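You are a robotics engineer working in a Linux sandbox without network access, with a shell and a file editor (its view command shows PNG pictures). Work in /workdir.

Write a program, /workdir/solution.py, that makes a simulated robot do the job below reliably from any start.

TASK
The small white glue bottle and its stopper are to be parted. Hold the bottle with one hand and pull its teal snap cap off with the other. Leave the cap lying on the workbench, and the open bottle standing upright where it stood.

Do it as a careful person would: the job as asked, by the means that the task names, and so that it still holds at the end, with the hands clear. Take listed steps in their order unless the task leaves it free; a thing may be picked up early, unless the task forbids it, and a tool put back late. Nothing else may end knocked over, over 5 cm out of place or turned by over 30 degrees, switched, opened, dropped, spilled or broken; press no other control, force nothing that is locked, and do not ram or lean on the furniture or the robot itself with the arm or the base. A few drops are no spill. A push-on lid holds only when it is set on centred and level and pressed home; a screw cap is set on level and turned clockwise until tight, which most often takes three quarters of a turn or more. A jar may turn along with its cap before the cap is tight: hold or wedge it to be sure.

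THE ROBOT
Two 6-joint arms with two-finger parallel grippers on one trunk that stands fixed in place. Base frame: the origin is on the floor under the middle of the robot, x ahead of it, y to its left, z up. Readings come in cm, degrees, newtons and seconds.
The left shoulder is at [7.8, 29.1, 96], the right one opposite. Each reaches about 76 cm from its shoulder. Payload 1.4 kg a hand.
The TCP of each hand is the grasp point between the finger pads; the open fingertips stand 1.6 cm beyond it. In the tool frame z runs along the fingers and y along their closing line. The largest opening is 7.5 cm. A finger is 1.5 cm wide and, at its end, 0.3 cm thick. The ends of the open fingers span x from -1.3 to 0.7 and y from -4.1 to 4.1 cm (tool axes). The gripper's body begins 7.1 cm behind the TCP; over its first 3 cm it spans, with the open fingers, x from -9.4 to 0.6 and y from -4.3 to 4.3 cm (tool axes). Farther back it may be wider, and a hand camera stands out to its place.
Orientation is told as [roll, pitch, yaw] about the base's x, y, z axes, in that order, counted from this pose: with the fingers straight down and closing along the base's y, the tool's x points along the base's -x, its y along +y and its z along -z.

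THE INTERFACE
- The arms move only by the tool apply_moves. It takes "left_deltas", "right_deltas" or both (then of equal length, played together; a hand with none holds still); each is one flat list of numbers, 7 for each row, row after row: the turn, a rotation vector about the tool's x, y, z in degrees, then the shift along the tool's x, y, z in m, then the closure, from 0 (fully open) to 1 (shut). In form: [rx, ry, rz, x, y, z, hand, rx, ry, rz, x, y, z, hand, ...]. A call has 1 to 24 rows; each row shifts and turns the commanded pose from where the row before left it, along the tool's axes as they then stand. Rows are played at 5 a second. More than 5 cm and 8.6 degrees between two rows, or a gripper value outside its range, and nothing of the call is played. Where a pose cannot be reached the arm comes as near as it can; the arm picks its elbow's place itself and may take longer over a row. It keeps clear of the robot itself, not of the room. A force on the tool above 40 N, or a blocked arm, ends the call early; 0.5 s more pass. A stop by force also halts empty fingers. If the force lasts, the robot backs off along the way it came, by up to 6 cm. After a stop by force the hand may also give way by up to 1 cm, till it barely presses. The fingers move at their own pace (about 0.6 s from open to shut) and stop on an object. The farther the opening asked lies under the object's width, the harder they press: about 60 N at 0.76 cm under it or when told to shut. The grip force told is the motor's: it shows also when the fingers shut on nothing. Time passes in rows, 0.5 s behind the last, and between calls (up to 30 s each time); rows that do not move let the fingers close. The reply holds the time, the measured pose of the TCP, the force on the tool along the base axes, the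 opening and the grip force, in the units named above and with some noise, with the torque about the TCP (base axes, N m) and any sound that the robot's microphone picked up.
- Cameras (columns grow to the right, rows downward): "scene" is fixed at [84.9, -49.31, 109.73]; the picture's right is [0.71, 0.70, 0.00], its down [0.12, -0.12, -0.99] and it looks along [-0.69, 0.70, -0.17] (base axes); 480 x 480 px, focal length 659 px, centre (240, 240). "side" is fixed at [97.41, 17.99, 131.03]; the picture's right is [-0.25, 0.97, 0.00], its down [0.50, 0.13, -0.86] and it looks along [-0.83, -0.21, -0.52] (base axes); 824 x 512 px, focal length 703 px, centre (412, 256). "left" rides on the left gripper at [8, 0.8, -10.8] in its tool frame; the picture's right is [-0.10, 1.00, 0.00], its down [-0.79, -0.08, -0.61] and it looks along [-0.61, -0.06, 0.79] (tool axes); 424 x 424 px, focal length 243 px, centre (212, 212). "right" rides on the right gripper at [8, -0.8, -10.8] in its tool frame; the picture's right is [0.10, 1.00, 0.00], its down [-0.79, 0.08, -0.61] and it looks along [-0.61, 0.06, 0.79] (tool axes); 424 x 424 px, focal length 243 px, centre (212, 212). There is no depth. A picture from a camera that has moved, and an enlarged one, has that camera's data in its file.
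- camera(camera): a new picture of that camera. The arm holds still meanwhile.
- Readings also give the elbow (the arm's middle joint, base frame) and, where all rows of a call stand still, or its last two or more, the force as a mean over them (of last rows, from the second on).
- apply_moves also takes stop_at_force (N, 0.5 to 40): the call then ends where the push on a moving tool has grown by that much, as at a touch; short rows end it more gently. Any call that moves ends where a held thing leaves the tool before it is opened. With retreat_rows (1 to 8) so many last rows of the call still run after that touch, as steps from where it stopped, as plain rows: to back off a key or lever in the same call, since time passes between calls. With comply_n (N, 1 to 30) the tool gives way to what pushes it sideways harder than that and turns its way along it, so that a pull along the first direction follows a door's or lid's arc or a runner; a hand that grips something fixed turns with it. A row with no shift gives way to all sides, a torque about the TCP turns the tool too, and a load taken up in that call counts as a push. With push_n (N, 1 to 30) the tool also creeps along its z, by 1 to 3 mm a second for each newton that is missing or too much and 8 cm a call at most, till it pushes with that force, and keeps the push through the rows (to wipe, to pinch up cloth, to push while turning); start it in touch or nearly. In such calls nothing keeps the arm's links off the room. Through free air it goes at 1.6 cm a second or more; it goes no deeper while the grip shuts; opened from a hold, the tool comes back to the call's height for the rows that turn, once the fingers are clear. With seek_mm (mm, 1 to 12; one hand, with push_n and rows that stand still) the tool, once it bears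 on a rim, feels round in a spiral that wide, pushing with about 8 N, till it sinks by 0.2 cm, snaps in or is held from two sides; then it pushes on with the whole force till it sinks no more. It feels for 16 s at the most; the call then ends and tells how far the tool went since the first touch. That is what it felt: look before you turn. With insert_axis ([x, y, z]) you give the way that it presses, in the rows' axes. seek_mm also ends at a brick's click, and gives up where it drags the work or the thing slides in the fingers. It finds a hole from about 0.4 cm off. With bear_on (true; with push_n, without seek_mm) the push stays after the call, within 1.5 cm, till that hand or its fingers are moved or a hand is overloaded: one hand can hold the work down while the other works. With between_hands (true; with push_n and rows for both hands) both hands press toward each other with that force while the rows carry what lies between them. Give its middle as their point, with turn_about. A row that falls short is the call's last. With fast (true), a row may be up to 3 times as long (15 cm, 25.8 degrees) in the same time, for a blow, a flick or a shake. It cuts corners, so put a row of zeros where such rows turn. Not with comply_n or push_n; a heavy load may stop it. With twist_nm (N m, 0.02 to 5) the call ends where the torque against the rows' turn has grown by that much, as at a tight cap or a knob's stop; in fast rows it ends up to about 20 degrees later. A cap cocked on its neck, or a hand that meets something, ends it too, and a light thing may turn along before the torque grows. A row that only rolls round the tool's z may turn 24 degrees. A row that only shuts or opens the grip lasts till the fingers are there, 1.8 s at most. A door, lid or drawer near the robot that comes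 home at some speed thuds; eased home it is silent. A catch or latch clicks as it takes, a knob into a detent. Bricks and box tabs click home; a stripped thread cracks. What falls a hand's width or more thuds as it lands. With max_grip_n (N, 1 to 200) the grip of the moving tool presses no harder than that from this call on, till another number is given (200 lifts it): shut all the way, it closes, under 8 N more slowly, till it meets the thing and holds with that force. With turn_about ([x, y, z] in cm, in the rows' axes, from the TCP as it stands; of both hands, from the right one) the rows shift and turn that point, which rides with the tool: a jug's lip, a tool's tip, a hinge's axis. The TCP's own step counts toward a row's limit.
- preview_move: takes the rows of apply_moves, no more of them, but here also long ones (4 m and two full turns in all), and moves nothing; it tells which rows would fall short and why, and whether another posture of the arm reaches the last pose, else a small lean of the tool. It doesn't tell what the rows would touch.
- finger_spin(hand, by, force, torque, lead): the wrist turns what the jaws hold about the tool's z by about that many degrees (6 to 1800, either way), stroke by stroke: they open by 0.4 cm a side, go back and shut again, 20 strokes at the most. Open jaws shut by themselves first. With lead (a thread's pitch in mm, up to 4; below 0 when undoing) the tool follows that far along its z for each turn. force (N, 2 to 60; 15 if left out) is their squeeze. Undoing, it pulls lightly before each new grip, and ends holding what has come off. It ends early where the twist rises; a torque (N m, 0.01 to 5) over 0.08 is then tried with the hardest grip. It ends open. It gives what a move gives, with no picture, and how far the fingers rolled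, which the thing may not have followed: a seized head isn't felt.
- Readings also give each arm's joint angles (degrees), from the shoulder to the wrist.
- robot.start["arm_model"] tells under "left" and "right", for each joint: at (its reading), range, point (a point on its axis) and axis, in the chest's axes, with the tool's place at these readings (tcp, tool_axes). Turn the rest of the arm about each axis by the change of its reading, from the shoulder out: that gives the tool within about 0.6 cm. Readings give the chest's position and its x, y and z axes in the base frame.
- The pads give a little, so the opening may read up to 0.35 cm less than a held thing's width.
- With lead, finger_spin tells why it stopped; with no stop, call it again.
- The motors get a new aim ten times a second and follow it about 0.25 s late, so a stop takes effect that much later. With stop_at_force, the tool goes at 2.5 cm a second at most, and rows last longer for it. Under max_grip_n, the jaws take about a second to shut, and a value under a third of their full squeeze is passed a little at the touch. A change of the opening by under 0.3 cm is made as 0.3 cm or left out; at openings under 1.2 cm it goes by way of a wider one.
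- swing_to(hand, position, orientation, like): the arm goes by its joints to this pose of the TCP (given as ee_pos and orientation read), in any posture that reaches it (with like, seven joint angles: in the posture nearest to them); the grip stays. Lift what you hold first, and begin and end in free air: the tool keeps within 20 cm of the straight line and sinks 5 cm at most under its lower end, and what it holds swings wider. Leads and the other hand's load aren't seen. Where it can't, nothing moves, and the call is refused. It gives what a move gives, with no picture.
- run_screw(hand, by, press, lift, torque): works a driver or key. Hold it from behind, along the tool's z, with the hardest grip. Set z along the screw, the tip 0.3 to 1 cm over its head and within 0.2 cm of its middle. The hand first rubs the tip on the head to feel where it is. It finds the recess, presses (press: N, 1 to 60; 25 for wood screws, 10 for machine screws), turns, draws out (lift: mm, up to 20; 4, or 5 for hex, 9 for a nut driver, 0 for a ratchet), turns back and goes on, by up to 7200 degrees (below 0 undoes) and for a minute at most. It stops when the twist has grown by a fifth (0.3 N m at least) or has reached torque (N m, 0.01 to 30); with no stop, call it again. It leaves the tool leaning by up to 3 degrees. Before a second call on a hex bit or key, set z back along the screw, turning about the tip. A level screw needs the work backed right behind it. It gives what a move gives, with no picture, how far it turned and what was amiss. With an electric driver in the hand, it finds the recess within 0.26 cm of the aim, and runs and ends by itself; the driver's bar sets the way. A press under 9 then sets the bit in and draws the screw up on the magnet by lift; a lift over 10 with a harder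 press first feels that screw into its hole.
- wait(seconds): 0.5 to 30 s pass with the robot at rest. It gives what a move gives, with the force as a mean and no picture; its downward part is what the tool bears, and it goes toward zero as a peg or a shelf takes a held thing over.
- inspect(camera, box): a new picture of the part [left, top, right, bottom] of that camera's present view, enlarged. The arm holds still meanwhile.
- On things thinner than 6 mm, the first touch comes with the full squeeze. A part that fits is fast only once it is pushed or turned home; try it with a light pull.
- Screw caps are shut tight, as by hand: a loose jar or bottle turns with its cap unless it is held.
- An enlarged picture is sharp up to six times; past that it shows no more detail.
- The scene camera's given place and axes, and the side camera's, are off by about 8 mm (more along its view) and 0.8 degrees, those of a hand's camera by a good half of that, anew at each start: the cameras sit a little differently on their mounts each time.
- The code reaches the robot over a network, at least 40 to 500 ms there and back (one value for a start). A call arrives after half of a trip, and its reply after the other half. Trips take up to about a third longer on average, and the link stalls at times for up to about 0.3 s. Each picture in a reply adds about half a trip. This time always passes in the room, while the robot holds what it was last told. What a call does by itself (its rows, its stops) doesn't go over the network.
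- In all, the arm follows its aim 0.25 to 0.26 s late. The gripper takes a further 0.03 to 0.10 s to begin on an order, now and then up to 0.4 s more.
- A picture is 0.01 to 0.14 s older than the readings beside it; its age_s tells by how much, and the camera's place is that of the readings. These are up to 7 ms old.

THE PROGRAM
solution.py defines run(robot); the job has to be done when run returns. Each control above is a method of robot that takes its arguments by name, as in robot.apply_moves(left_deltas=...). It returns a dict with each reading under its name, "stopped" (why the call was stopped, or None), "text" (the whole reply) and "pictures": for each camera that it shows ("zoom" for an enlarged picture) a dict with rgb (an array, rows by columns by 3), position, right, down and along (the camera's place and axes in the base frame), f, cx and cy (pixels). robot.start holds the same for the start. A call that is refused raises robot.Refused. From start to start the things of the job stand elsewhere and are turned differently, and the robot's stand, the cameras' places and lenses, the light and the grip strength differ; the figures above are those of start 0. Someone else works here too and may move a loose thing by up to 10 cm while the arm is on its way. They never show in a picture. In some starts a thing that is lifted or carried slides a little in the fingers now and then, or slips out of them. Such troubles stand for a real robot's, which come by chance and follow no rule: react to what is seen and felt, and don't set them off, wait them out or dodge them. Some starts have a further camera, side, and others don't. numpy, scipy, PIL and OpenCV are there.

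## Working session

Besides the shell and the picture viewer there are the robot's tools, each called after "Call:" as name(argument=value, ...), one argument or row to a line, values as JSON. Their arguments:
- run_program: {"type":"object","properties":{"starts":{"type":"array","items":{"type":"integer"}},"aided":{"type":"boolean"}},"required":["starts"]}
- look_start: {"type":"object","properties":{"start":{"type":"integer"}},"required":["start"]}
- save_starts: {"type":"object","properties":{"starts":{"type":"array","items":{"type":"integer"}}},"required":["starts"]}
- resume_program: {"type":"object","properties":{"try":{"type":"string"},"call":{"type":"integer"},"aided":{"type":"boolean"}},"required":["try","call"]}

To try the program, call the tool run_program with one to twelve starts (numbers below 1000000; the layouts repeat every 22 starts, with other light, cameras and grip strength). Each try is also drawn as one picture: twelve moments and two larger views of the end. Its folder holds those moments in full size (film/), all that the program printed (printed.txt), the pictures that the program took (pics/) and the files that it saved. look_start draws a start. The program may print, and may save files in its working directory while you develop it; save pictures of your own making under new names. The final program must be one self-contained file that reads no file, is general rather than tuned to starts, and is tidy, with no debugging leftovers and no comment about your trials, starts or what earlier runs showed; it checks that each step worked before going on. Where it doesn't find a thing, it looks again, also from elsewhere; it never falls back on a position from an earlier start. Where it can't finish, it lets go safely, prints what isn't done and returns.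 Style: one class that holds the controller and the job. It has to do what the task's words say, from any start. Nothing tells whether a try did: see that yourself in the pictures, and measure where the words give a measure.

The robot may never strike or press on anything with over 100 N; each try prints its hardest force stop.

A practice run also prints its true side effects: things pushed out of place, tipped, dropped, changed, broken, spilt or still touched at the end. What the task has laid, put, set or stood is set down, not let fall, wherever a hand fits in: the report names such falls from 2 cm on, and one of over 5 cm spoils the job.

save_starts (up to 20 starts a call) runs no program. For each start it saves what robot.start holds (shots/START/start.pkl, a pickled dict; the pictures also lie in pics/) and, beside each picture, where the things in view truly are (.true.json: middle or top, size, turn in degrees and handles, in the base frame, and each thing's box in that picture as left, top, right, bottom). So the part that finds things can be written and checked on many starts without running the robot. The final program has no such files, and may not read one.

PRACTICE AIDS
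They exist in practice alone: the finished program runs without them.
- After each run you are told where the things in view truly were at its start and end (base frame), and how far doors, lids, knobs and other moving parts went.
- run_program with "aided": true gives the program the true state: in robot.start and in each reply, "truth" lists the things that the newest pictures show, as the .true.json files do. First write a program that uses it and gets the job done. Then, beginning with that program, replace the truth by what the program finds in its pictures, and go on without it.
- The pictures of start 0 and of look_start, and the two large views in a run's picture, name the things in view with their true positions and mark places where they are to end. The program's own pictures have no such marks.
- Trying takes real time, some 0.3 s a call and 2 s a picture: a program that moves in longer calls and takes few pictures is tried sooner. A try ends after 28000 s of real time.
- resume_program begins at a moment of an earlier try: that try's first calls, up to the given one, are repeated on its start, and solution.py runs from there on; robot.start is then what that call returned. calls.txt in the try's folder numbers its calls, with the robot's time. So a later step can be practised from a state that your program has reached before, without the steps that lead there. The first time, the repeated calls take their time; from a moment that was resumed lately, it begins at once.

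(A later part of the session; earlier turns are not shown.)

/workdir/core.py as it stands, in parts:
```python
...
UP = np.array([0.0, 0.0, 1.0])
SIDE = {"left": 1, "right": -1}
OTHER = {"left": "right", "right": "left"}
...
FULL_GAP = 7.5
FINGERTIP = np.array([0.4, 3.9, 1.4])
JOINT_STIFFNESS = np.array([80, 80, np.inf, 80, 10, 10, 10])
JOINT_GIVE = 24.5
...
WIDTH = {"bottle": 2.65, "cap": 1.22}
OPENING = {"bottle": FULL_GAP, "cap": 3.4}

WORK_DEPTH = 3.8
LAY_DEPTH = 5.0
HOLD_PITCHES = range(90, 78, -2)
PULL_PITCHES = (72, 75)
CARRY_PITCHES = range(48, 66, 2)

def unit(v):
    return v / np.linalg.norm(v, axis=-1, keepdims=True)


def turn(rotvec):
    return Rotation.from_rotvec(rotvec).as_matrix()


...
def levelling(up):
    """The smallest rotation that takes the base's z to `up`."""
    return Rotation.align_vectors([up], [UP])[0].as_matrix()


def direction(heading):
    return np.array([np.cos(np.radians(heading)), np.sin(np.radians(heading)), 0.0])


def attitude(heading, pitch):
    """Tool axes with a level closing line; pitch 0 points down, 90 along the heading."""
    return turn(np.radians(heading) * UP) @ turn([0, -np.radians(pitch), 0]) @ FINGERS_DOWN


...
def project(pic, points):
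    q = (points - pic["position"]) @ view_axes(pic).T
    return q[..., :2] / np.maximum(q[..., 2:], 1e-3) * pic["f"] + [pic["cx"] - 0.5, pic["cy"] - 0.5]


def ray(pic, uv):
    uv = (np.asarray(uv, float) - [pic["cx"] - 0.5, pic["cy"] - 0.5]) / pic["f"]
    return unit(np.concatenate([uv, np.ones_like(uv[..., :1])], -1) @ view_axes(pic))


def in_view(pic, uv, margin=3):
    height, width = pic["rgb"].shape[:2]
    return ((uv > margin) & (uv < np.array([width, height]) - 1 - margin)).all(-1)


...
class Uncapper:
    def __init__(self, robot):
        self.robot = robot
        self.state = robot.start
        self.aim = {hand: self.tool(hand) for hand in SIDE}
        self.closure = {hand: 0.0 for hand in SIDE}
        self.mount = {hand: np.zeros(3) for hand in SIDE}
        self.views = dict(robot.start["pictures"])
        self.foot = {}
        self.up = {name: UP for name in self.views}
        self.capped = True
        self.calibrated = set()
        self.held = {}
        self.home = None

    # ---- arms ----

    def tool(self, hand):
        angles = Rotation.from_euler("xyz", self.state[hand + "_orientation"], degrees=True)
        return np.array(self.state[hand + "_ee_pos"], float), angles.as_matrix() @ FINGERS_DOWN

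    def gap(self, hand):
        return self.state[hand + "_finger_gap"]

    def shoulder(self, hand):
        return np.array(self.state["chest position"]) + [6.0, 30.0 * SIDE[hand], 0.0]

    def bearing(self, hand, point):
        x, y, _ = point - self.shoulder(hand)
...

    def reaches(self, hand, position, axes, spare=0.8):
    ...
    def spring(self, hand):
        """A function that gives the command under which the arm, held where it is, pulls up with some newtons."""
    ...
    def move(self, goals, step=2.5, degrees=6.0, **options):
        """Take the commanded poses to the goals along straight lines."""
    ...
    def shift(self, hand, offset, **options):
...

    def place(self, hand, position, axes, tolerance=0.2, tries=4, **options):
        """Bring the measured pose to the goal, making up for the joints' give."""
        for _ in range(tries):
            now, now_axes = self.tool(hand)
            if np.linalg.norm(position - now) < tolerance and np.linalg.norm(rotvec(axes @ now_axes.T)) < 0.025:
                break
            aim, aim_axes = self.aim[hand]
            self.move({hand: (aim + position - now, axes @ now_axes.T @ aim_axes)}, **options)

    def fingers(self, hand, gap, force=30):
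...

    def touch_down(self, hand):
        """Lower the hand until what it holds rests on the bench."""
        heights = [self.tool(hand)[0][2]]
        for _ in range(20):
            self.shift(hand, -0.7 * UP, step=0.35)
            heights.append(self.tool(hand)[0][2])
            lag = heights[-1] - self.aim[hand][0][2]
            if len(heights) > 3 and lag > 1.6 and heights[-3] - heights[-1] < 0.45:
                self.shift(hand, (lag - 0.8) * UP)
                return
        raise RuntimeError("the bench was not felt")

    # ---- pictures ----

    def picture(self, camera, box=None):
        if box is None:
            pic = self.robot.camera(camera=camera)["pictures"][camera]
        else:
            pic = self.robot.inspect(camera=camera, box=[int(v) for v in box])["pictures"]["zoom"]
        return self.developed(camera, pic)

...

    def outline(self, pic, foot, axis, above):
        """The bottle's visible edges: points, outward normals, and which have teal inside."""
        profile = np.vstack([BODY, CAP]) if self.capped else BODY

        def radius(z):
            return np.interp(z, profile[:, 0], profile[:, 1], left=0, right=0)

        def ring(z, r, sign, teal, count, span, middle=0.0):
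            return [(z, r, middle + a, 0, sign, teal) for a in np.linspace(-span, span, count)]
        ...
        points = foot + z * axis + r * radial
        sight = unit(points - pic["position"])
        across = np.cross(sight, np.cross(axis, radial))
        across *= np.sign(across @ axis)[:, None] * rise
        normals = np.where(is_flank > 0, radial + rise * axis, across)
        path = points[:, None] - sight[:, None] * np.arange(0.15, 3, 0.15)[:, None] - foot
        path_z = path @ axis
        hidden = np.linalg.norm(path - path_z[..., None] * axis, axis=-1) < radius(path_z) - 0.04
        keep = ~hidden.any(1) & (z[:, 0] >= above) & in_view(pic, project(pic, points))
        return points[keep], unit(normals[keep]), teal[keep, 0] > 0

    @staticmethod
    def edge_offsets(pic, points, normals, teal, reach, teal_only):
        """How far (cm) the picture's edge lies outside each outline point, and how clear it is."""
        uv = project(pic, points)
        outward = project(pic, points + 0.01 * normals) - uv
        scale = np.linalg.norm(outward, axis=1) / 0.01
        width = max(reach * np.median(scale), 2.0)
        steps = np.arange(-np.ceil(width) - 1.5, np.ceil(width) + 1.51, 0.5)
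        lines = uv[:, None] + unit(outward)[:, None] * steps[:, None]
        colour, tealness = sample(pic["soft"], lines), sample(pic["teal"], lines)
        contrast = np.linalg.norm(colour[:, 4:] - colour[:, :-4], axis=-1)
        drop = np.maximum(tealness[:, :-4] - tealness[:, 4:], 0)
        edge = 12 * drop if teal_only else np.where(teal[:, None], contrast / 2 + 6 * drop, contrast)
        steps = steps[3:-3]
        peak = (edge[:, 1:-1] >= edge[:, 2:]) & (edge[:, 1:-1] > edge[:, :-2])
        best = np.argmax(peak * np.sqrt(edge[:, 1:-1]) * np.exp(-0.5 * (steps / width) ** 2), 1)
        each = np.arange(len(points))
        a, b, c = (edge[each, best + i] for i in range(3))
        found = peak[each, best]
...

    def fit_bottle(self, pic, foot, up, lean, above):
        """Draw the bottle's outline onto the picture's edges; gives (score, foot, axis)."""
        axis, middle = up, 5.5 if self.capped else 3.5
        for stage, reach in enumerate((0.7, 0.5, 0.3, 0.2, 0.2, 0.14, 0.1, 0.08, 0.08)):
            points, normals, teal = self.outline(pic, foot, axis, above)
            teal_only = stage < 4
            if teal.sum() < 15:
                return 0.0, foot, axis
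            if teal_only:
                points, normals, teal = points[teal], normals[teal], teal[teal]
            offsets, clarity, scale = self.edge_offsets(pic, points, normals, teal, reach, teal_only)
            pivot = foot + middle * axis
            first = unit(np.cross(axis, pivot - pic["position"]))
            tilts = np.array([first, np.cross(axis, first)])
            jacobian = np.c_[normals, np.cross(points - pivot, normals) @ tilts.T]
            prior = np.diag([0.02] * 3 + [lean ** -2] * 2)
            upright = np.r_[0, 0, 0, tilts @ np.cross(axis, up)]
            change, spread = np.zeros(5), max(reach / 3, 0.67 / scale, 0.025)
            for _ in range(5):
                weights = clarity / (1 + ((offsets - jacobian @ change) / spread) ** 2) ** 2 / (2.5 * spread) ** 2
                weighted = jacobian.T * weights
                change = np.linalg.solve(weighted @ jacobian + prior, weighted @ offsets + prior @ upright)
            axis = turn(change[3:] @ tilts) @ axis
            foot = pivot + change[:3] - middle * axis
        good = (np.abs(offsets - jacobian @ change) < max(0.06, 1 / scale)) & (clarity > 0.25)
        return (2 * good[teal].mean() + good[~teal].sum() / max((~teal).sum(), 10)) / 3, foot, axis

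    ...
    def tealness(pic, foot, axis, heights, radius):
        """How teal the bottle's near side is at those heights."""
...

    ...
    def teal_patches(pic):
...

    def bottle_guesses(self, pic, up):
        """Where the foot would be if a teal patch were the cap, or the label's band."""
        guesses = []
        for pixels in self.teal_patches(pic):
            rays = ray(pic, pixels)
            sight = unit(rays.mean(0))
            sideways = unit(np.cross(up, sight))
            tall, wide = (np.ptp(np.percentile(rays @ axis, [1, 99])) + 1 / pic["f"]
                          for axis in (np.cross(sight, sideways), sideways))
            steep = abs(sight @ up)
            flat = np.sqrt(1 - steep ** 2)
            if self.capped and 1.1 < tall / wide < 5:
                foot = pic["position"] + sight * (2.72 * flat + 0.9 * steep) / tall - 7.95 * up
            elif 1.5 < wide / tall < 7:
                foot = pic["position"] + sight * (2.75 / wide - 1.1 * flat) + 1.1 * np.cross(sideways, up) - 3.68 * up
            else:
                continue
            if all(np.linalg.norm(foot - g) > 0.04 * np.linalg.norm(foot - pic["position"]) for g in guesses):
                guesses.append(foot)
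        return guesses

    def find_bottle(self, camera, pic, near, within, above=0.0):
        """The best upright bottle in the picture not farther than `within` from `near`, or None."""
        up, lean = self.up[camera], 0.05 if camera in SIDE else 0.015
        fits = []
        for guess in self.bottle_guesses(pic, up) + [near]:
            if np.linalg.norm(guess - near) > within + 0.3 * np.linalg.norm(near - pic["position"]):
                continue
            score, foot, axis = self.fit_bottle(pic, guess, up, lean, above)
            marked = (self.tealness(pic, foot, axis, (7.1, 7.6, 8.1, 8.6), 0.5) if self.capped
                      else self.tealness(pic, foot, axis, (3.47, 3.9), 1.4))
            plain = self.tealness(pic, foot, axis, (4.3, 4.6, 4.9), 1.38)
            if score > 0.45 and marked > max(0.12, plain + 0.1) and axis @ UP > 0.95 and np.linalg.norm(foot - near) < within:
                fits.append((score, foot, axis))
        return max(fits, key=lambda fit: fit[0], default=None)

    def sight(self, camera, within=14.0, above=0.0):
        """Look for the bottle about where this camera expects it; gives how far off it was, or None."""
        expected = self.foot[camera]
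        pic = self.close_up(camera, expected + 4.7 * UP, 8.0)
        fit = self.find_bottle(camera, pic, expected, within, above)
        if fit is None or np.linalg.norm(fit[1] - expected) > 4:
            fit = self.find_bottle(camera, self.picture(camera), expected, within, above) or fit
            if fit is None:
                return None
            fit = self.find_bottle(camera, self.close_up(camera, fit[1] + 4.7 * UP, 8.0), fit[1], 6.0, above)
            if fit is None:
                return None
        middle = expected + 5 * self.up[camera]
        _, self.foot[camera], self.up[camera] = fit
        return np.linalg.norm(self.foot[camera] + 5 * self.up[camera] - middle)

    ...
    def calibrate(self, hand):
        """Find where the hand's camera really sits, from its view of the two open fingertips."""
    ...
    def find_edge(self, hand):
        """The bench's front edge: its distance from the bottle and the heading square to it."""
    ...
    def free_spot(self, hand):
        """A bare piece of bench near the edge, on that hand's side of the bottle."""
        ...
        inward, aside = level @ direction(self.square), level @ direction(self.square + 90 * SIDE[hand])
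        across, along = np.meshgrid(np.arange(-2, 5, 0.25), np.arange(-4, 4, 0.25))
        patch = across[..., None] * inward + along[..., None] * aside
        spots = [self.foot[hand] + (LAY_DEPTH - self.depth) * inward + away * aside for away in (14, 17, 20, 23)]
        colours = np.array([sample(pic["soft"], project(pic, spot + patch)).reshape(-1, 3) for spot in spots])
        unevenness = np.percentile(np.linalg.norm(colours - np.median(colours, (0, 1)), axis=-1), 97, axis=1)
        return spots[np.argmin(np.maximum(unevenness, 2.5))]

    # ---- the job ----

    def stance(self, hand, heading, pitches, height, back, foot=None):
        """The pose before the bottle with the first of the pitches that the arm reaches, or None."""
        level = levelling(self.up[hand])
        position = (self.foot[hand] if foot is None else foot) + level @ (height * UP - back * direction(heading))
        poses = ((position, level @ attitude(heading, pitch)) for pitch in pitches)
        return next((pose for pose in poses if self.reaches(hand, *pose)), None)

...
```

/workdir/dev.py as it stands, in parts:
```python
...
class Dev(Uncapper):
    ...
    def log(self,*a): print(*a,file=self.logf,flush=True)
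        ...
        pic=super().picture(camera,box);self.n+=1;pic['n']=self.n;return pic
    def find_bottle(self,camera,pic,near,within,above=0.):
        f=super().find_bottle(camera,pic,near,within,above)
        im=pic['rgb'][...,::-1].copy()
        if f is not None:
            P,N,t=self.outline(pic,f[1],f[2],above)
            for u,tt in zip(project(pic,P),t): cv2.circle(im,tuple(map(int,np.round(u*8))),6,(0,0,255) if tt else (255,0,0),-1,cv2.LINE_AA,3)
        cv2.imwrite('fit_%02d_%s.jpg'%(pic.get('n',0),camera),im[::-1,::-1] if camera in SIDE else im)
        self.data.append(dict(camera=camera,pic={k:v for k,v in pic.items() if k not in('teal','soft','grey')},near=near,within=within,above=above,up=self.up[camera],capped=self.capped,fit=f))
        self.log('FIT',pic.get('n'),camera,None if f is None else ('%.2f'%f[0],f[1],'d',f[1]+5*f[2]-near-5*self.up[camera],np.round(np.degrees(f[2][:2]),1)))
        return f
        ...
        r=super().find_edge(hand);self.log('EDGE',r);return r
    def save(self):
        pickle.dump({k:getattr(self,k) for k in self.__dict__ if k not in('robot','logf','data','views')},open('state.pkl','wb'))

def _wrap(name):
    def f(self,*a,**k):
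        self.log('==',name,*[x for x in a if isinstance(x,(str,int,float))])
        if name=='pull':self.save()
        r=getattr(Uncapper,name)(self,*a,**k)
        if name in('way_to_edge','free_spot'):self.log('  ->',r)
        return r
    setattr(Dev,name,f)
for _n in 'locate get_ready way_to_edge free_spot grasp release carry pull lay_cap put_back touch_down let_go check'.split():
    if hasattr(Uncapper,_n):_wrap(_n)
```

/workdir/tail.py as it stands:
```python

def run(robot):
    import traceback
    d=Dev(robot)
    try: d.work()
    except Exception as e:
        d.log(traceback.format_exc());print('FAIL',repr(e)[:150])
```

View /workdir/pics/a.png

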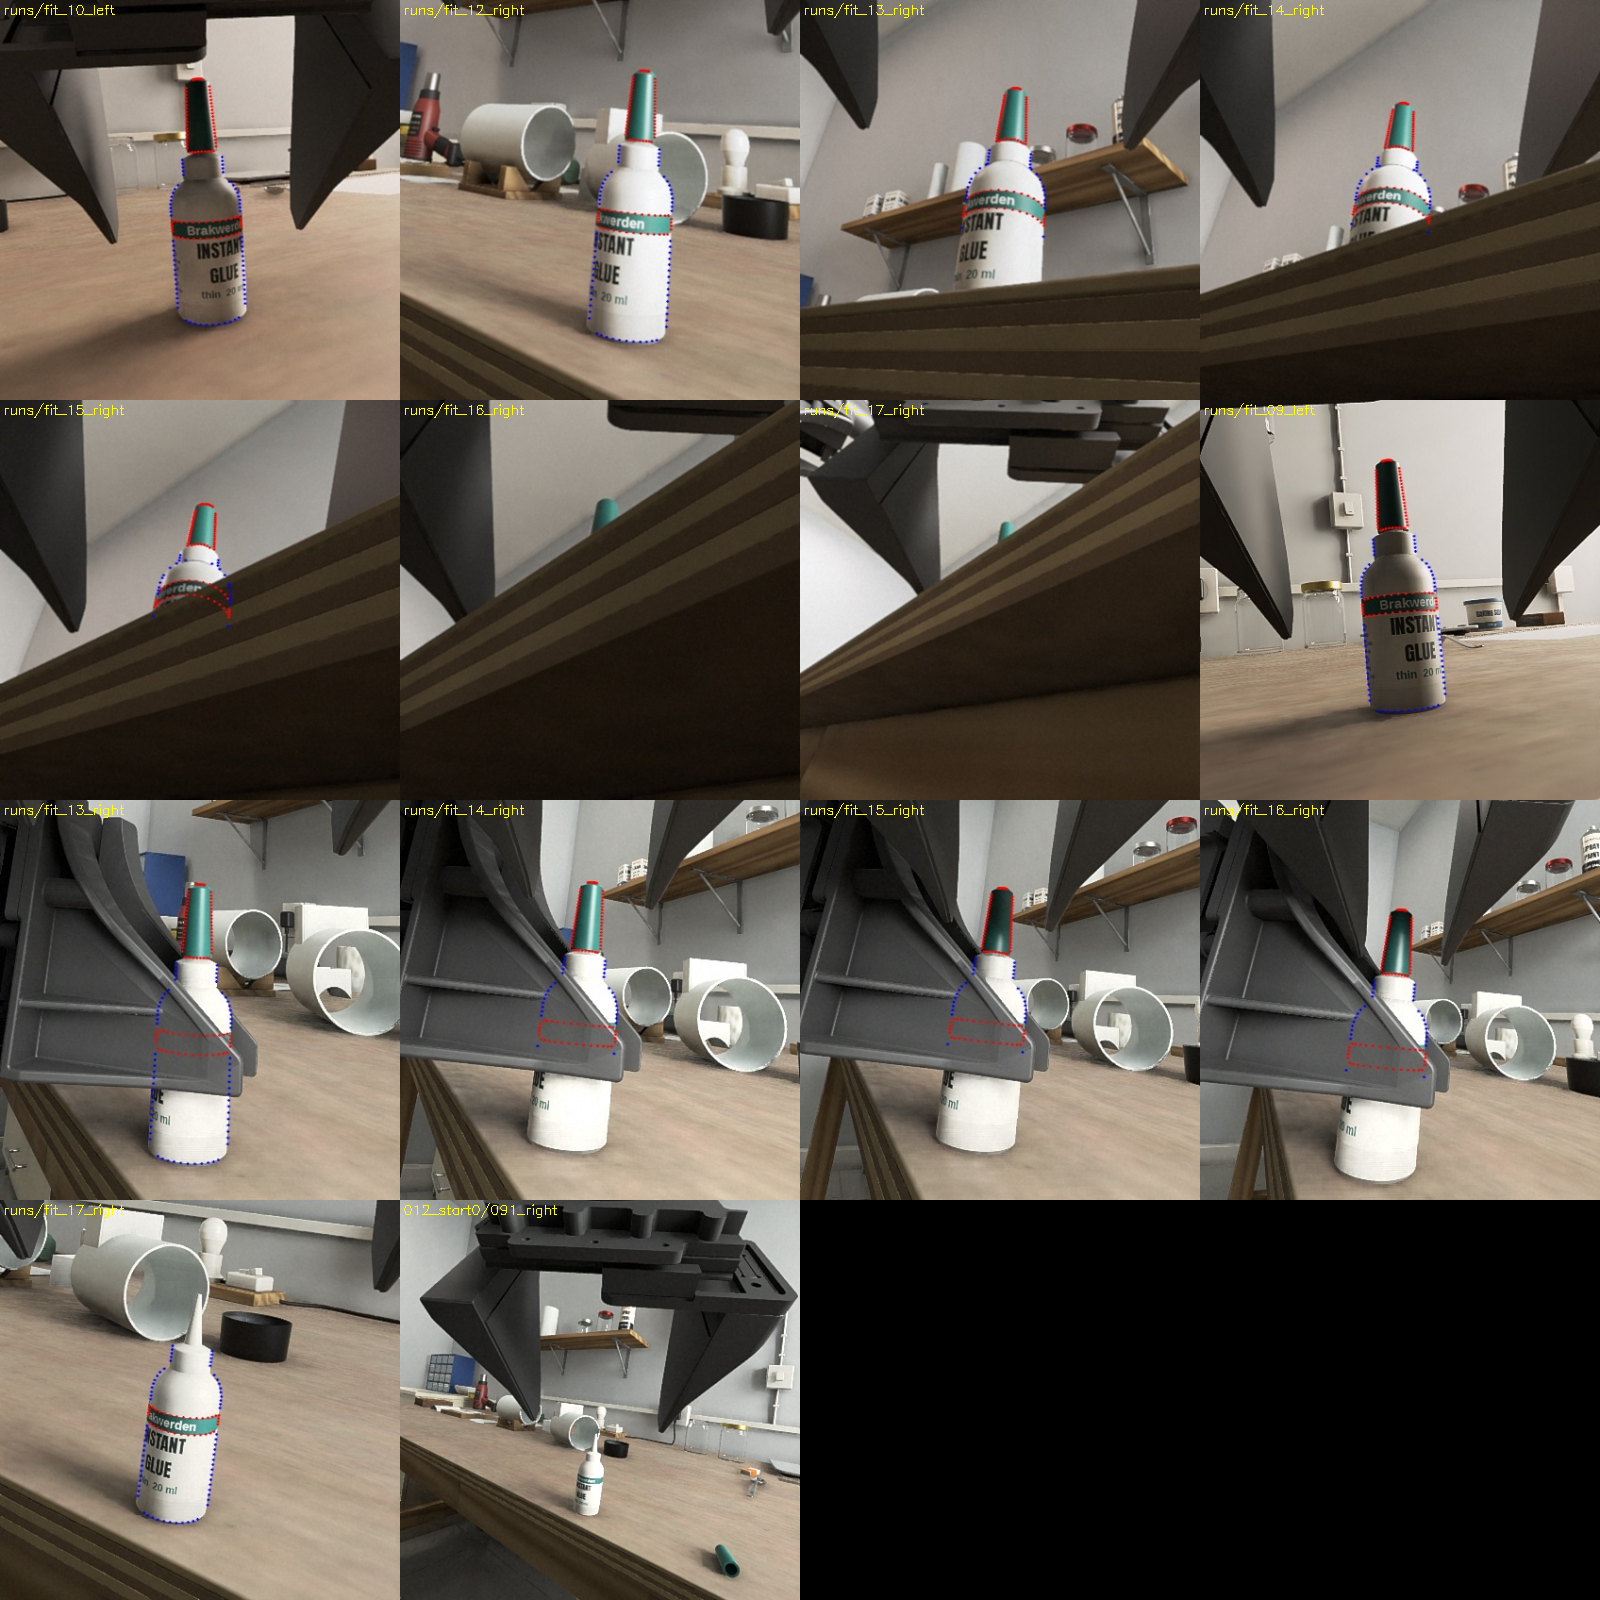

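```bash
cd /workdir && python - <<'E'
import re
s=open('core.py').read()
def rep(a,b,n=1):
    global s
    assert s.count(a)>=1,a
    s=s.replace(a,b) if n==0 else s.replace(a,b,n)
rep('''JOINT_STIFFNESS''','''CAMERA_BOX = np.array([(x, y, z) for x in (7.4, 10.2) for y in (-1.9, 1.9) for z in (-13.4, -10.6)])
JOINT_STIFFNESS''')
rep('''        self.calibrated = set()
        self.held = {}
        self.home = None
''','''        self.calibrated = set()
        self.puller, self.holder = SIDE
        self.rough = np.array(self.state["chest position"]) + AHEAD
        self.depth, self.square = 0.0, 0.0
        self.held = {}
        self.aloft = False
        self.home = None
        self.cap_spot = None
''')
rep('''WORK_DEPTH = 3.8''','''AHEAD = np.array([62.0, 0.0, -18.0])
WORK_DEPTH = 3.5''')
rep('range(48, 66, 2)','range(48, 78, 2)')
rep('''        for _ in range(tries):
            now, now_axes = self.tool(hand)
''','''        if np.linalg.norm(self.tool(hand)[0] - self.aim[hand][0]) > 3:
            self.aim[hand] = self.tool(hand)
        for _ in range(tries):
            now, now_axes = self.tool(hand)
''')
i=s.index("    def touch_down");j=s.index("    # ---- pictures")
s=s[:i]+'''    def touch_down(self, hand):
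        """Lower the hand in small steps until it stops following them."""
        heights = [self.tool(hand)[0][2]]
        for _ in range(18):
            self.shift(hand, -0.7 * UP)
            heights.append(self.tool(hand)[0][2])
            if len(heights) > 3 and heights[-4] - heights[-1] < 0.55:
                self.shift(hand, 1.4 * UP)
                return
        raise RuntimeError("the bench was not felt")

'''+s[j:]
rep("def outline(self, pic, foot, axis, above):","def outline(self, pic, foot, axis):")
rep('''        keep = ~hidden.any(1) & (z[:, 0] >= above) & in_view(pic, project(pic, points))
''','''        keep = ~hidden.any(1) & in_view(pic, project(pic, points))
        if eye_height < 0:
            crossing = eye + (points - pic["position"]) * eye_height / (eye_height - z)
            keep &= crossing @ direction(self.square) < -self.depth - 0.2
        if self.holder in self.held:
            keep &= np.abs(z[:, 0] - 3.2) > 1.9
''')
rep("lean, above)","lean)",0)
rep("self.outline(pic, foot, axis, above)","self.outline(pic, foot, axis)")
rep("within, above=0.0)","within)",0)
rep("within=14.0, above=0.0)","within=14.0)")
rep("within, above)","within)",0)
rep("6.0, above)","6.0)")
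i=s.index("    # ---- the job")
s=s[:i]+'''    def find_cap(self, hand):
        """Whether the loose cap is seen lying or standing on the bench; None if it is not seen."""
        pic, foot, up = self.picture(hand), self.foot[hand], self.up[hand]
        for pixels in self.teal_patches(pic):
            sight, _, tall, wide = self.extent(pic, pixels, up)
            distance = ((foot - pic["position"]) @ up + 0.6) / min(sight @ up, -1e-3)
            beside_bottle = abs((foot - pic["position"]) @ unit(np.cross(up, sight))) > 1.5
            if beside_bottle and distance < 60 and 0.7 < min(tall, wide) * distance and 1.3 < max(tall, wide) * distance < 4.5:
                return "standing" if tall > 2.15 * wide else "lying"
        return None

    # ---- the job ----

    def stance(self, hand, heading, pitches, height, back, foot=None):
        """The pose before the bottle with the first pitch that is in reach and keeps the camera off the bench."""
        level = levelling(self.up[hand])
        offset = height * UP - back * direction(heading)
        position = (self.foot[hand] if foot is None else foot) + level @ offset
        depth = self.depth if foot is None else self.depth + (foot - self.foot[hand]) @ direction(self.square)
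        for pitch in pitches:
            axes = attitude(heading, pitch)
            camera = offset + CAMERA_BOX @ axes.T
            clear = (camera[:, 2] > 0.6) | (camera @ direction(self.square) < -depth - 0.6)
            if clear.all() and self.reaches(hand, position, level @ axes):
                return position, level @ axes
        return None

    def take_stance(self, hand, *stance, **options):
        pose = self.stance(hand, *stance)
        if pose is None:
            raise RuntimeError("out of reach")
        self.place(hand, *pose, **options)

    def look_from(self, hand, *stance, drift=2.5, **options):
        """Take up a stance before the bottle and see that it is still there."""
        self.take_stance(hand, *stance, **options)
        off = self.sight(hand)
        if off is None or off > drift:
            raise RuntimeError("the bottle is not where it was last seen")
        return off

    def grasp(self, hand, thing, heading, pitches, height, force):
        """Close in on the bottle, looking at every stage, and grip it at that height."""
        self.look_from(hand, heading, (min(pitches[0], 70), 60), 10, 11, drift=5.5, tries=1)
        self.fingers(hand, OPENING[thing])
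        for lowest, back in ((6.0, 6), (5.0, 3), (4.6, 0.5), (4.6, 0.5), (4.6, 0.5)):
            if self.look_from(hand, heading, pitches, max(height, lowest), back) < 0.35 and back < 1:
                break
        self.take_stance(hand, heading, pitches, height, 0.5)
        self.fingers(hand, 0, force)
        if abs(self.gap(hand) - WIDTH[thing]) > 0.35:
            raise RuntimeError("the fingers did not close on the " + thing)
        self.held[hand] = thing

    def release(self, hand):
        """Open the fingers and take them up and out of the way."""
        position, axes = self.tool(hand)
        self.fingers(hand, FULL_GAP if self.gap(hand) > 3.6 else OPENING[self.held.get(hand, "cap")])
        self.held.pop(hand, None)
        if position[2] < self.rough[2] + 16:
            heading = np.degrees(np.arctan2(-axes[0, 1], axes[1, 1]))
            pitch = np.clip(np.degrees(np.arccos(-axes[2, 2])), 40, 70)
            self.place(hand, position - 3 * direction(heading) + 3 * UP, axes, tries=1, step=1.5)
            self.place(hand, position - 6 * direction(heading) + 12 * UP, attitude(heading, pitch), tries=1)
        self.rest(hand)

    def rest(self, hand, aside=22):
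        self.closure[hand] = 0.0
        self.place(hand, self.rough + [-20, aside * SIDE[hand], 22], attitude(0, 22), tries=1)

    def locate(self):
        """Find the bottle from afar: with the fixed cameras, else with the hands' from several places."""
        ahead = np.array(self.state["chest position"]) + AHEAD
        looks = [(camera, None) for camera in ("scene", "side") if camera in self.views]
        looks += [(hand, heading) for heading in (-25, 10, -50) for hand in SIDE]
        for camera, heading in looks:
            if heading is not None:
                self.place(camera, self.shoulder(camera) + [34, -8 * SIDE[camera], 6],
                           attitude(heading * SIDE[camera], 32), tries=1)
            self.up[camera] = UP
            fit = self.find_bottle(camera, self.picture(camera), ahead, 45)
            if fit is not None:
                self.foot[camera] = fit[1]
                if self.sight(camera) is not None:
                    self.rough = self.foot[camera]
                    self.foot.update({hand: self.rough for hand in SIDE})
                    self.up.update({hand: UP for hand in SIDE})
                    return
        raise RuntimeError("the bottle was not found")

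    def get_ready(self):
        """Share out the hands, calibrate their cameras and measure how far the bottle is from the bench's edge."""
        if self.capped and self.home is None:
            self.puller = "left" if self.rough[1] > self.state["chest position"][1] else "right"
            self.holder = OTHER[self.puller]
        for hand in SIDE:
            for aside in (22, 27, 17):
                self.rest(hand, aside)
                if hand in self.calibrated or self.calibrate(hand):
                    self.calibrated.add(hand)
                    break
        for height, back in ((9.5, 11), (13, 13)):
            self.look_from(self.puller, self.bearing(self.puller, self.rough), (54, 62), height, back, drift=5.5, tries=1)
            edge = self.find_edge(self.puller)
            if edge is not None:
                self.depth, self.square = edge
                return
        raise RuntimeError("the bench's edge was not found")

    def heading(self, hand):
        return self.square - SIDE[hand] * (40 if hand == self.holder else 65)

    def way_to_edge(self):
        """The least shift that brings the bottle to where the level hand's camera hangs free and both hands reach."""
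        inward, aside = direction(self.square), direction(self.square + 90 * SIDE[self.holder])
        for along in range(0, 31, 2):
            for depth in ([self.depth] if self.depth < 5 else []) + [WORK_DEPTH]:
                way = (depth - self.depth) * inward + along * aside
                if all(self.stance(hand, self.heading(hand), pitches, height, 0, self.foot[hand] + way + inward)
                       for hand, pitches, height in ((self.holder, HOLD_PITCHES, HOLD_HEIGHT),
                                                     (self.puller, PULL_PITCHES, PULL_HEIGHT))):
                    return way
        raise RuntimeError("there is no place that both hands reach")

    def carry(self, goal, goal_axes):
        """Carry the gripped bottle just over the bench until the tool is at the goal, and stand it there."""
        hand = self.puller
        position, axes = self.tool(hand)
        self.aloft = True
        self.shift(hand, 1.0 * UP)
        self.place(hand, position + 1.2 * UP, axes, tolerance=0.4, tries=3, step=0.7)
        self.place(hand, goal + 1.2 * UP, goal_axes, tolerance=0.4, tries=3, step=0.8)
        self.place(hand, goal + 0.2 * UP, goal_axes, tolerance=0.3, tries=3, step=0.5)
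        self.stand_bottle()
        way = (self.tool(hand)[0] - position) * [1, 1, 0]
        self.rough = self.rough + way
        self.foot = {camera: foot + way for camera, foot in self.foot.items()}
        self.depth += way @ direction(self.square)
        self.release(hand)

    def stand_bottle(self):
        """Press the carried bottle down lightly until the bench bears it."""
        hand, command = self.puller, self.spring(self.puller)
        for force in (1, 2, 3, 4, 5, 6):
            height = self.tool(hand)[0][2]
            self.move({hand: command(-force)}, step=0.4)
            if force > 1 and height - self.tool(hand)[0][2] < 0.25:
                self.move({hand: command(1.5 - force)})
                self.aloft = False
                return
        raise RuntimeError("the bench was not felt")

    def fetch(self):
        way = self.way_to_edge()
        if not way.any():
            return self.rest(self.puller)
        heading = self.bearing(self.puller, self.rough)
        self.grasp(self.puller, "bottle", heading, CARRY_PITCHES, CARRY_HEIGHT, 12)
        position, axes = self.tool(self.puller)
        if self.home is None:
            self.home = position, axes, heading, np.degrees(np.arccos(-axes[:, 2] @ self.up[self.puller]))
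        self.carry(position + way, axes)

    def pull(self):
        """Press the bottle onto the bench and draw the cap up harder and harder until it comes off."""
        holder, puller = self.holder, self.puller
        press, draw = self.spring(holder), self.spring(puller)
        seat, axes = self.aim[puller]
        apart = self.tool(puller)[0][2] - self.tool(holder)[0][2]
        efforts = [(force, 0) for force in range(3, 20, 2)] + [(19, rock) for rock in (8, -8, 12, -12)]
        for force, rock in efforts:
            position, bent = draw(force)
            rocked = turn(np.radians(rock) * direction(self.heading(puller))) @ bent
            self.move({holder: press(-force - 2), puller: (position, rocked)}, step=1, degrees=2,
                      max_grip_n=max(20, 12 + 1.5 * force))
            if self.tool(puller)[0][2] - self.tool(holder)[0][2] > apart + 2:
                break
        else:
            self.move({holder: press(0), puller: draw(0)})
            raise RuntimeError("the cap did not come off")
        self.capped = False
        self.move({holder: press(-1), puller: (seat + 7 * UP + 2 * direction(self.square), axes)})

    def lay_cap(self):
        """Stand the cap's rim on the bench, leaning so far that it settles on its side, and let go."""
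        hand = self.puller
        self.take_stance(hand, self.bearing(hand, self.cap_spot), range(22, 50, 2), 6, 0, self.cap_spot, tolerance=0.5, tries=2)
        self.touch_down(hand)
        self.fingers(hand, 2.2)
        self.held.pop(hand)
        self.shift(hand, 4 * UP, step=0.7)
        self.release(hand)

    def uncap(self):
        self.fetch()
        self.cap_spot = self.free_spot(self.puller)
        self.grasp(self.holder, "bottle", self.heading(self.holder), HOLD_PITCHES, HOLD_HEIGHT, 20)
        self.grasp(self.puller, "cap", self.heading(self.puller), PULL_PITCHES, PULL_HEIGHT, 20)
        self.pull()
        self.lay_cap()
        self.release(self.holder)

    def put_back(self):
        position, axes, heading, pitch = self.home
        self.grasp(self.puller, "bottle", heading, (pitch, pitch + 3, pitch - 3), CARRY_HEIGHT, 12)
        self.carry(position, axes)
        self.home = None

    def check(self):
        """See that the bottle stands open and that the cap lies on the bench."""
        hand = self.puller
        for heading in (-10, -35):
            self.look_from(hand, self.square + heading * SIDE[hand], (54, 62), 10, 15, drift=5.5, tries=1)
            cap = self.find_cap(hand)
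            if cap == "lying":
                break
        self.rest(hand)
        return cap

    def let_go(self):
        """Set down what is in the air, open both hands and take them away."""
        for hand in (self.puller, self.holder):
            try:
                if self.gap(hand) > 0.8 and hand == self.puller and hand in self.held:
                    if self.held[hand] == "cap" and not self.capped:
                        self.lay_cap()
                    elif self.aloft:
                        self.stand_bottle()
                self.aloft = False
                self.release(hand)
            except (RuntimeError, self.robot.Refused) as trouble:
                print(f"The {hand} hand could not let go as planned: {trouble}")

    def work(self):
        self.locate()
        self.get_ready()
        if self.capped:
            self.uncap()
        if self.home is not None:
            self.put_back()
        return self.check()

    def run(self):
        for _ in range(5):
            try:
                cap = self.work()
            except (RuntimeError, self.robot.Refused) as trouble:
                print("Setback:", trouble)
                self.let_go()
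            else:
                if cap != "lying":
                    print("Not done: the cap is off, but was not seen lying on the bench.")
                return
        print("Not done:", "the cap is still on." if self.capped else "the open bottle was not seen standing in its place.")
'''
rep('''PULL_PITCHES = (72, 75)
CARRY_PITCHES = range(48, 78, 2)''','''PULL_PITCHES = (72, 69, 75)
CARRY_PITCHES = range(48, 78, 2)
HOLD_HEIGHT, PULL_HEIGHT, CARRY_HEIGHT = 2.2, 8.2, 4.3''')
rep('''    def bottle_guesses(self, pic, up):''','''    @staticmethod
    def extent(pic, pixels, up):
        """A patch's line of sight, the level direction across it, and its angular height and width."""
        rays = ray(pic, pixels)
        sight = unit(rays.mean(0))
        sideways = unit(np.cross(up, sight))
        tall, wide = (np.ptp(np.percentile(rays @ axis, [1, 99])) + 1 / pic["f"]
                      for axis in (np.cross(sight, sideways), sideways))
        return sight, sideways, tall, wide

    def bottle_guesses(self, pic, up):''')
rep('''            rays = ray(pic, pixels)
            sight = unit(rays.mean(0))
            sideways = unit(np.cross(up, sight))
            tall, wide = (np.ptp(np.percentile(rays @ axis, [1, 99])) + 1 / pic["f"]
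                          for axis in (np.cross(sight, sideways), sideways))
''','''            sight, sideways, tall, wide = self.extent(pic, pixels, up)
''')
open('core.py','w').write(s)
d=open('dev.py').read()
d=d.replace(",within,above=0.)",",within)").replace(",within,above)",",within)").replace("f[2],above)","f[2])").replace("above=above,","held=dict(self.held),holder=self.holder,depth=self.depth,square=self.square,")
d=d.replace("touch_down let_go check","touch_down let_go check stand_bottle find_cap").replace("('way_to_edge','free_spot')","('way_to_edge','free_spot','find_cap')")
d=d.replace("np.round(np.degrees(f[2][:2]),1)))","np.round(np.degrees(f[2][:2]),1),'teal %.2f %.2f %.2f'%(self.tealness(pic,f[1],f[2],(7.1,7.6,8.1,8.6),.5),self.tealness(pic,f[1],f[2],(3.47,3.9),1.4),self.tealness(pic,f[1],f[2],(4.3,4.6,4.9),1.38))))")
d=d.replace("    def save(self):",'''    def spring(self,hand):
        f=super().spring(hand)
        def g(F):
            if hand==self.puller and F>0:self.lastF=F
            return f(F)
        return g
    def save(self):''')
open('dev.py','w').write(d)
open('tail.py','w').write('''
def run(robot):
    import traceback
    d=Dev(robot)
    try: d.run();print('F',getattr(d,'lastF',None))
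    except Exception as e:
        d.log(traceback.format_exc());print('FAIL',repr(e)[:150])
''')
E
cat core.py dev.py tail.py > solution.py; python -c "import solution"
```

```text
(no output)
```

Call:
run_program(
  starts=[1,2,3,4,7,17],
)

```text
start 1: the program ran to its end; ended at 103 s after 73 calls; force stops 0; side effects: none; picture: runs/013_start1/film.png
truly, at the start (base frame, cm): instant glue bottle middle [61.7, 5.0, 82.3], turned -90.0 degrees; glue cap middle [61.7, 5.0, 86.0], turned -90.0 degrees
truly, at the end (base frame, cm): instant glue bottle middle [61.6, 5.1, 82.3], turned -91.0 degrees; glue cap middle [63.3, 18.7, 78.6], turned -102.0 degrees
F 11

start 2: the program ran to its end; ended at 174 s after 139 calls; force stops 0; side effects: none; picture: runs/013_start2/film.png
truly, at the start (base frame, cm): instant glue bottle middle [62.0, 8.8, 82.3], turned -90.0 degrees; glue cap middle [62.0, 8.8, 86.0], turned -90.0 degrees
truly, at the end (base frame, cm): instant glue bottle middle [61.8, 8.9, 82.3], turned -91.0 degrees; glue cap middle [57.0, 22.4, 78.6], turned -103.0 degrees
F 15

start 3: the program ran to its end; ended at 211 s after 137 calls; force stops 0; side effects: none; picture: runs/013_start3/film.png
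truly, at the start (base frame, cm): instant glue bottle middle [67.0, -13.0, 82.3], turned -90.0 degrees; glue cap middle [67.0, -13.0, 86.0], turned -90.0 degrees
truly, at the end (base frame, cm): instant glue bottle middle [67.0, -13.1, 82.3], turned -87.0 degrees; glue cap middle [62.2, -26.7, 78.6], turned -89.0 degrees
F 13

start 4: the program ran to its end; ended at 174 s after 141 calls; force stops 0; side effects: none; picture: runs/013_start4/film.png
truly, at the start (base frame, cm): instant glue bottle middle [62.0, -8.6, 82.3], turned -90.0 degrees; glue cap middle [62.0, -8.6, 86.0], turned -90.0 degrees
truly, at the end (base frame, cm): instant glue bottle middle [62.3, -8.5, 82.3], turned -89.0 degrees; glue cap middle [58.4, -21.7, 78.6], turned 95.0 degrees
F 15

start 7: the program ran to its end; ended at 203 s after 156 calls; force stops 0; side effects: glue tipped; glue was pushed out of place; picture: runs/013_start7/film.png
truly, at the start (base frame, cm): instant glue bottle middle [72.0, -9.6, 82.3], turned -90.0 degrees
truly, at the end (base frame, cm): instant glue bottle middle [66.1, -10.3, 79.4], turned -134.0 degrees; glue cap middle [68.8, -12.9, 79.4], turned -134.0 degrees
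Setback: stopped in row 5 (right hand): the held thing left the tool; the commanded pose is now the measured one
Setback: the bottle was not found
Setback: the bottle was not found
Setback: the bottle was not found
Setback: the bottle was not found
Not done: the open bottle was not seen standing in its place.
F 15

start 17: the program ran to its end; ended at 172 s after 135 calls; force stops 0; side effects: none; picture: runs/013_start17/film.png
truly, at the start (base frame, cm): instant glue bottle middle [72.0, 3.0, 82.3], turned -90.0 degrees
truly, at the end (base frame, cm): instant glue bottle middle [71.9, 2.8, 82.3], turned -90.0 degrees; glue cap middle [69.7, 17.1, 79.4], turned -32.0 degrees
Not done: the cap is off, but was not seen lying on the bench.
F 17
```

```bash
cd /workdir && cut -c1-190 runs/013_start7/log.txt | sed -n '/== pull/,$p' | head -120
```

```text
== pull
mv l t84 [ 65.75 -10.03  81.61] lag [ 1.63 -1.12  7.06] [-5.7 -9.   0.1] F [-1.0, 0.6, 6.0] gap 2.67 16.5 q5 -55.7 
mv r t84 [65.39 -9.16 87.14] lag [-0.81 -0.48 -2.03] [-0.9  4.  -0.5] F [-2.6, -1.3, -1.8] gap 1.22 17.2 q5 -8.1 
mv l t86 [ 65.73 -10.    81.49] lag [ 2.53 -1.65  9.66] [ -7.9 -12.6   0.1] F [-1.5, 0.7, 9.4] gap 2.67 16.6 q5 -55.6 
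mv r t86 [65.42 -9.14 87.22] lag [-1.22 -0.66 -3.75] [-1.6  6.7 -1.1] F [2.8, -0.6, -2.4] gap 1.22 17.7 q5 -8.2 
mv l t87 [65.73 -9.97 81.22] lag [ 3.58 -2.25 12.05] [-10.  -15.9   0. ] F [-5.7, 3.0, 11.9] gap 2.66 21.2 q5 -55.2 
mv r t87 [65.46 -9.18 87.32] lag [-1.56 -0.89 -5.47] [-2.3  9.6 -1.8] F [-1.6, 0.0, -5.0] gap 1.22 19.9 q5 -8.4 
mv l t88 [65.7  -9.98 81.09] lag [ 4.72 -2.98 14.5 ] [-12.2 -19.6   0.1] F [-2.1, 0.8, 12.2] gap 2.66 26.5 q5 -55.1 
mv r t88 [65.5  -9.13 87.41] lag [-1.84 -1.03 -7.21] [-2.9 12.4 -2.4] F [1.0, -0.7, -5.9] gap 1.22 26.8 q5 -8.5 
mv l t90 [ 65.63 -10.05  80.98] lag [ 5.95 -3.84 16.89] [-14.4 -23.1  -0.1] F [-2.5, 2.3, 14.6] gap 2.66 26.4 q5 -54.9 
mv r t90 [65.5  -9.14 87.53] lag [-2.07 -1.2  -8.94] [-3.5 15.2 -3.1] F [2.6, 0.2, -10.1] gap 1.22 26.5 q5 -8.5 
mv l t91 [ 65.61 -10.07  80.83] lag [ 7.35 -4.73 19.14] [-16.7 -26.7  -0.1] F [0.5, -0.6, 15.0] gap 2.64 31.5 q5 -54.8 
mv r t91 [65.56 -9.12 87.62] lag [ -2.18  -1.34 -10.7 ] [-4.2 18.1 -3.8] F [-1.6, -0.7, -10.7] gap 1.2 32.5 q5 -8.6 
mv l t93 [ 65.49 -10.03  80.51] lag [ 8.75 -5.62 21.11] [-18.8 -30.   -0.1] F [-1.9, 2.3, 17.2] gap 2.64 31.7 q5 -54.7 
mv r t93 [65.56 -9.16 87.69] lag [ -2.28  -1.52 -12.49] [-4.7 21.  -4.5] F [0.8, 0.2, -13.2] gap 1.2 32.6 q5 -8.7 
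mv l t95 [66.6  -9.89 85.46] lag [ 1.06 -0.12  5.29] [-4.5 -6.2  1. ] F [-0.9, -0.8, 4.3] gap 2.64 31.4 q5 -59.4 
mv r t95 [66.43 -9.21 90.89] lag [-0.95 -0.14 -2.63] [-1.8  3.5 -0.2] F [-9.4, 0.0, -3.4] gap 1.2 31.8 q5 10.6 
== lay_cap
mv r t98 [ 65.16 -13.96  87.59] lag [-3.13  8.67  0.21] [12.1  5.   9.8] F [-6.4, 9.8, 1.5] gap 1.22 32.6 q5 39.5 
mv r t101 [ 69.96 -31.51  84.2 ] lag [0. 0. 0.] [0. 0. 0.] F [5.1, -0.1, 0.2] gap 0.0 41.7 q5 38.8 stopped in row 5 (right hand): the held thing left the tool; the commanded pose is now the 
== let_go
== release right
mv r t102 [ 69.91 -31.58  84.16] lag [-0.05 -0.07 -0.04] [-0.   0.2 -0.1] F [4.5, 0.2, 0.0] gap 3.4 0.1 q5 38.9 
mv r t104 [ 66.82 -31.29  86.49] lag [-0.19 -0.01 -0.75] [-0.1  1.   0.2] F [13.4, 0.2, -0.4] gap 3.4 0.1 q5 31.9 
  placed [-0.14  0.06 -0.71]
mv r t105 [ 64.19 -31.12  96.13] lag [ 0.03  0.06 -0.82] [-0.5  0.8  0.3] F [-8.2, 1.5, -4.4] gap 3.4 0.1 q5 41.6 
  placed [ 0.22  0.07 -0.07]
mv r t108 [ 45.1  -31.61 100.73] lag [0.27 0.04 0.02] [-0.2 -0.3  0. ] F [4.1, 1.2, 1.1] gap 7.47 0.0 q5 60.0 
  placed [ 0.25 -0.02  0.84]
== release left
mv l t109 [ 65.58 -10.51  81.6 ] lag [ 0.04 -0.74  1.43] [-0.5  0.1 -1.6] F [1.3, -0.8, 0.8] gap 7.5 0.1 q5 -53.0 
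mv l t111 [63.09 -8.54 83.38] lag [-0.24 -0.87  0.38] [-0.2  0.6 -1.6] F [6.9, -4.2, -4.9] gap 7.5 0.0 q5 -58.7 
  placed [-0.28 -0.13 -1.05]
mv l t112 [61.1  -6.29 93.22] lag [-0.31 -0.79  0.17] [-0.5  0.5 -2. ] F [0.1, -0.2, -1.6] gap 7.5 0.1 q5 -13.0 
  placed [-0.07  0.08 -0.21]
mv l t115 [ 45.5   12.95 100.52] lag [ 0.33 -0.25  0.79] [-0.5  0.2 -2.2] F [-2.1, 0.3, -1.8] gap 7.5 0.0 q5 68.2 
  placed [0.65 0.54 0.63]
== locate
FIT 20 scene None
FIT 21 side None
mv l t118 [ 40.41  22.3  102.07] lag [0.74 0.06 0.87] [-0.1  0.5 -1.5] F [3.2, -2.2, 1.5] gap 7.5 0.1 q5 50.8 
  placed [0.41 0.31 0.08]
FIT 22 left None
mv r t120 [ 39.8  -22.2  101.99] lag [ 0.03 -0.18  0.01] [-0.3  0.4 -0.8] F [4.3, 0.7, 1.9] gap 7.47 0.1 q5 51.4 
  placed [-0.2  -0.19  0.  ]
FIT 23 right None
mv l t122 [ 39.97  22.2  102.04] lag [0.71 0.28 0.92] [-1.  -0.2 -1.7] F [-1.2, 1.3, -1.9] gap 7.5 0.2 q5 51.7 
  placed [-0.03  0.21  0.05]
FIT 24 left None
mv r t124 [ 39.88 -21.92 102.07] lag [-0.1  -0.09  0.08] [-0.2 -0.1  0.3] F [-1.2, -1.8, -1.7] gap 7.47 0.2 q5 52.1 
  placed [-0.12  0.09  0.08]
FIT 25 right None
mv l t127 [ 40.02  21.77 102.07] lag [0.73 0.05 1.01] [-0.4 -0.3 -1.5] F [-2.9, -1.0, -1.3] gap 7.5 0.1 q5 56.5 
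  placed [ 0.02 -0.22  0.08]
FIT 26 left None
mv r t130 [ 39.98 -21.93 102.03] lag [-0.11  0.    0.13] [-0.5 -0.4 -0.2] F [-4.0, 0.6, -2.0] gap 7.47 0.1 q5 57.4 
  placed [-0.02  0.08  0.04]
FIT 27 right None
== let_go
== release right
mv r t131 [ 39.99 -21.94 102.04] lag [-0.1  -0.01  0.14] [-0.5 -0.4 -0.2] F [-3.3, 1.2, -3.0] gap 7.47 0.0 q5 57.4 
mv r t134 [ 44.8  -31.31 100.04] lag [-0.15  0.27  0.28] [-0.3 -0.5  0.9] F [-3.8, -0.5, -2.5] gap 7.47 0.0 q5 59.0 
  placed [-0.05  0.28  0.15]
== release left
mv l t135 [ 40.04  21.79 102.09] lag [0.75 0.07 1.03] [-0.4 -0.3 -1.5] F [-2.2, -0.1, -2.0] gap 7.5 0.1 q5 56.5 
mv l t137 [ 44.53  12.37 100.21] lag [0.43 0.03 1.35] [-1.  -0.2 -1.7] F [-5.5, 2.5, -2.1] gap 7.5 0.2 q5 65.9 
  placed [-0.32 -0.04  0.32]
== locate
FIT 28 scene None
FIT 29 side None
mv l t139 [ 40.31  21.96 101.58] lag [0.74 0.   0.94] [-0.6  0.1 -1.8] F [2.6, -1.1, 1.2] gap 7.5 0.1 q5 49.4 
  placed [ 0.31 -0.03 -0.41]
FIT 30 left None
mv r t141 [ 40.19 -22.5  101.69] lag [ 0.07 -0.24  0.  ] [-0.5  0.5 -0.8] F [3.3, -0.1, 2.3] gap 7.47 0.1 q5 51.2 
  placed [ 0.19 -0.49 -0.3 ]
FIT 31 right None
mv l t144 [ 40.01  22.24 102.01] lag [0.74 0.26 0.96] [-1.1 -0.2 -1.9] F [-2.8, 1.6, -1.6] gap 7.5 0.1 q5 52.6 
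  placed [0.01 0.25 0.02]
FIT 32 left None
mv r t146 [ 39.79 -21.84 102.09] lag [-0.14 -0.06  0.07] [0.  0.  0.6] F [-3.4, -1.8, -2.4] gap 7.47 0.1 q5 51.9 
  placed [-0.21  0.17  0.1 ]
FIT 33 right None
mv l t149 [ 39.91  21.83 101.93] lag [0.66 0.09 0.91] [-0.3 -0.5 -1.3] F [-2.8, -0.3, -2.9] gap 7.5 0.1 q5 55.7 
  placed [-0.09 -0.16 -0.06]
FIT 34 left None
mv r t152 [ 39.99 -21.89 102.06] lag [-0.14  0.07  0.16] [-0.3 -0.5 -0.3] F [-3.7, 0.6, -2.4] gap 7.47 0.0 q5 56.9 
  placed [-0.01  0.12  0.07]
FIT 35 right None
== let_go
== release right
mv r t153 [ 40.   -21.89 102.07] lag [-0.13  0.07  0.17] [-0.3 -0.5 -0.3] F [-3.6, 0.0, -3.2] gap 7.47 0.1 q5 56.9 
mv r t156 [ 44.78 -31.44 100.03] lag [-0.2   0.22  0.31] [-0.2 -0.6  0.9] F [-3.9, 1.6, -1.2] gap 7.47 0.1 q5 59.1 
  placed [-0.07  0.15  0.14]
== release left
mv l t156 [ 39.94  21.85 101.96] lag [0.69 0.11 0.94] [-0.3 -0.5 -1.3] F [-2.9, -1.0, -2.0] gap 7.5 0.1 q5 55.7 
mv l t159 [ 44.58  12.42 100.23] lag [0.41 0.12 1.28] [-1.2 -0.3 -1.9] F [-4.8, 3.8, -2.9] gap 7.5 0.0 q5 65.6 
  placed [-0.27  0.01  0.34]
== locate
FIT 36 scene None
FIT 37 side None
mv l t161 [ 40.41  21.85 101.54] lag [ 0.82 -0.02  0.83] [-0.3 -0.1 -1.6] F [2.8, -1.6, 1.8] gap 7.5 0.0 q5 49.1 
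  placed [ 0.41 -0.14 -0.45]
FIT 38 left None
mv r t163 [ 40.08 -22.33 101.64] lag [-0.1  -0.11 -0.02] [-0.4  0.4 -0.7] F [3.0, -0.4, 1.6] gap 7.47 0.0 q5 51.0 
  placed [ 0.08 -0.32 -0.35]
FIT 39 right None
mv l t166 [ 39.94  22.15 102.12] lag [0.75 0.15 0.95] [-0.9 -0.5 -1.9] F [-3.0, 1.9, -2.1] gap 7.5 0.1 q5 52.4 
  placed [-0.06  0.16  0.13]
FIT 40 left None
mv r t168 [ 40.   -21.92 102.17] lag [-0.1  -0.02  0.15] [ 0.1 -0.4  0.4] F [-1.2, -1.2, -1.0] gap 7.47 0.0 q5 51.7 
  placed [0.   0.09 0.18]
FIT 41 right None
mv l t171 [ 39.91  21.9  101.96] lag [0.67 0.05 0.93] [-0.5 -0.5 -1.4] F [-4.1, -1.5, -2.5] gap 7.5 0.1 q5 56.3 
  placed [-0.09 -0.09 -0.03]
FIT 42 left None
mv r t174 [ 39.95 -21.94 101.99] lag [-0.15  0.06  0.15] [-0.4 -0.2 -0.2] F [-3.3, 0.5, -2.7] gap 7.47 0.1 q5 57.5 
  placed [-0.05  0.07  0.  ]
FIT 43 right None
== let_go
== release right
```

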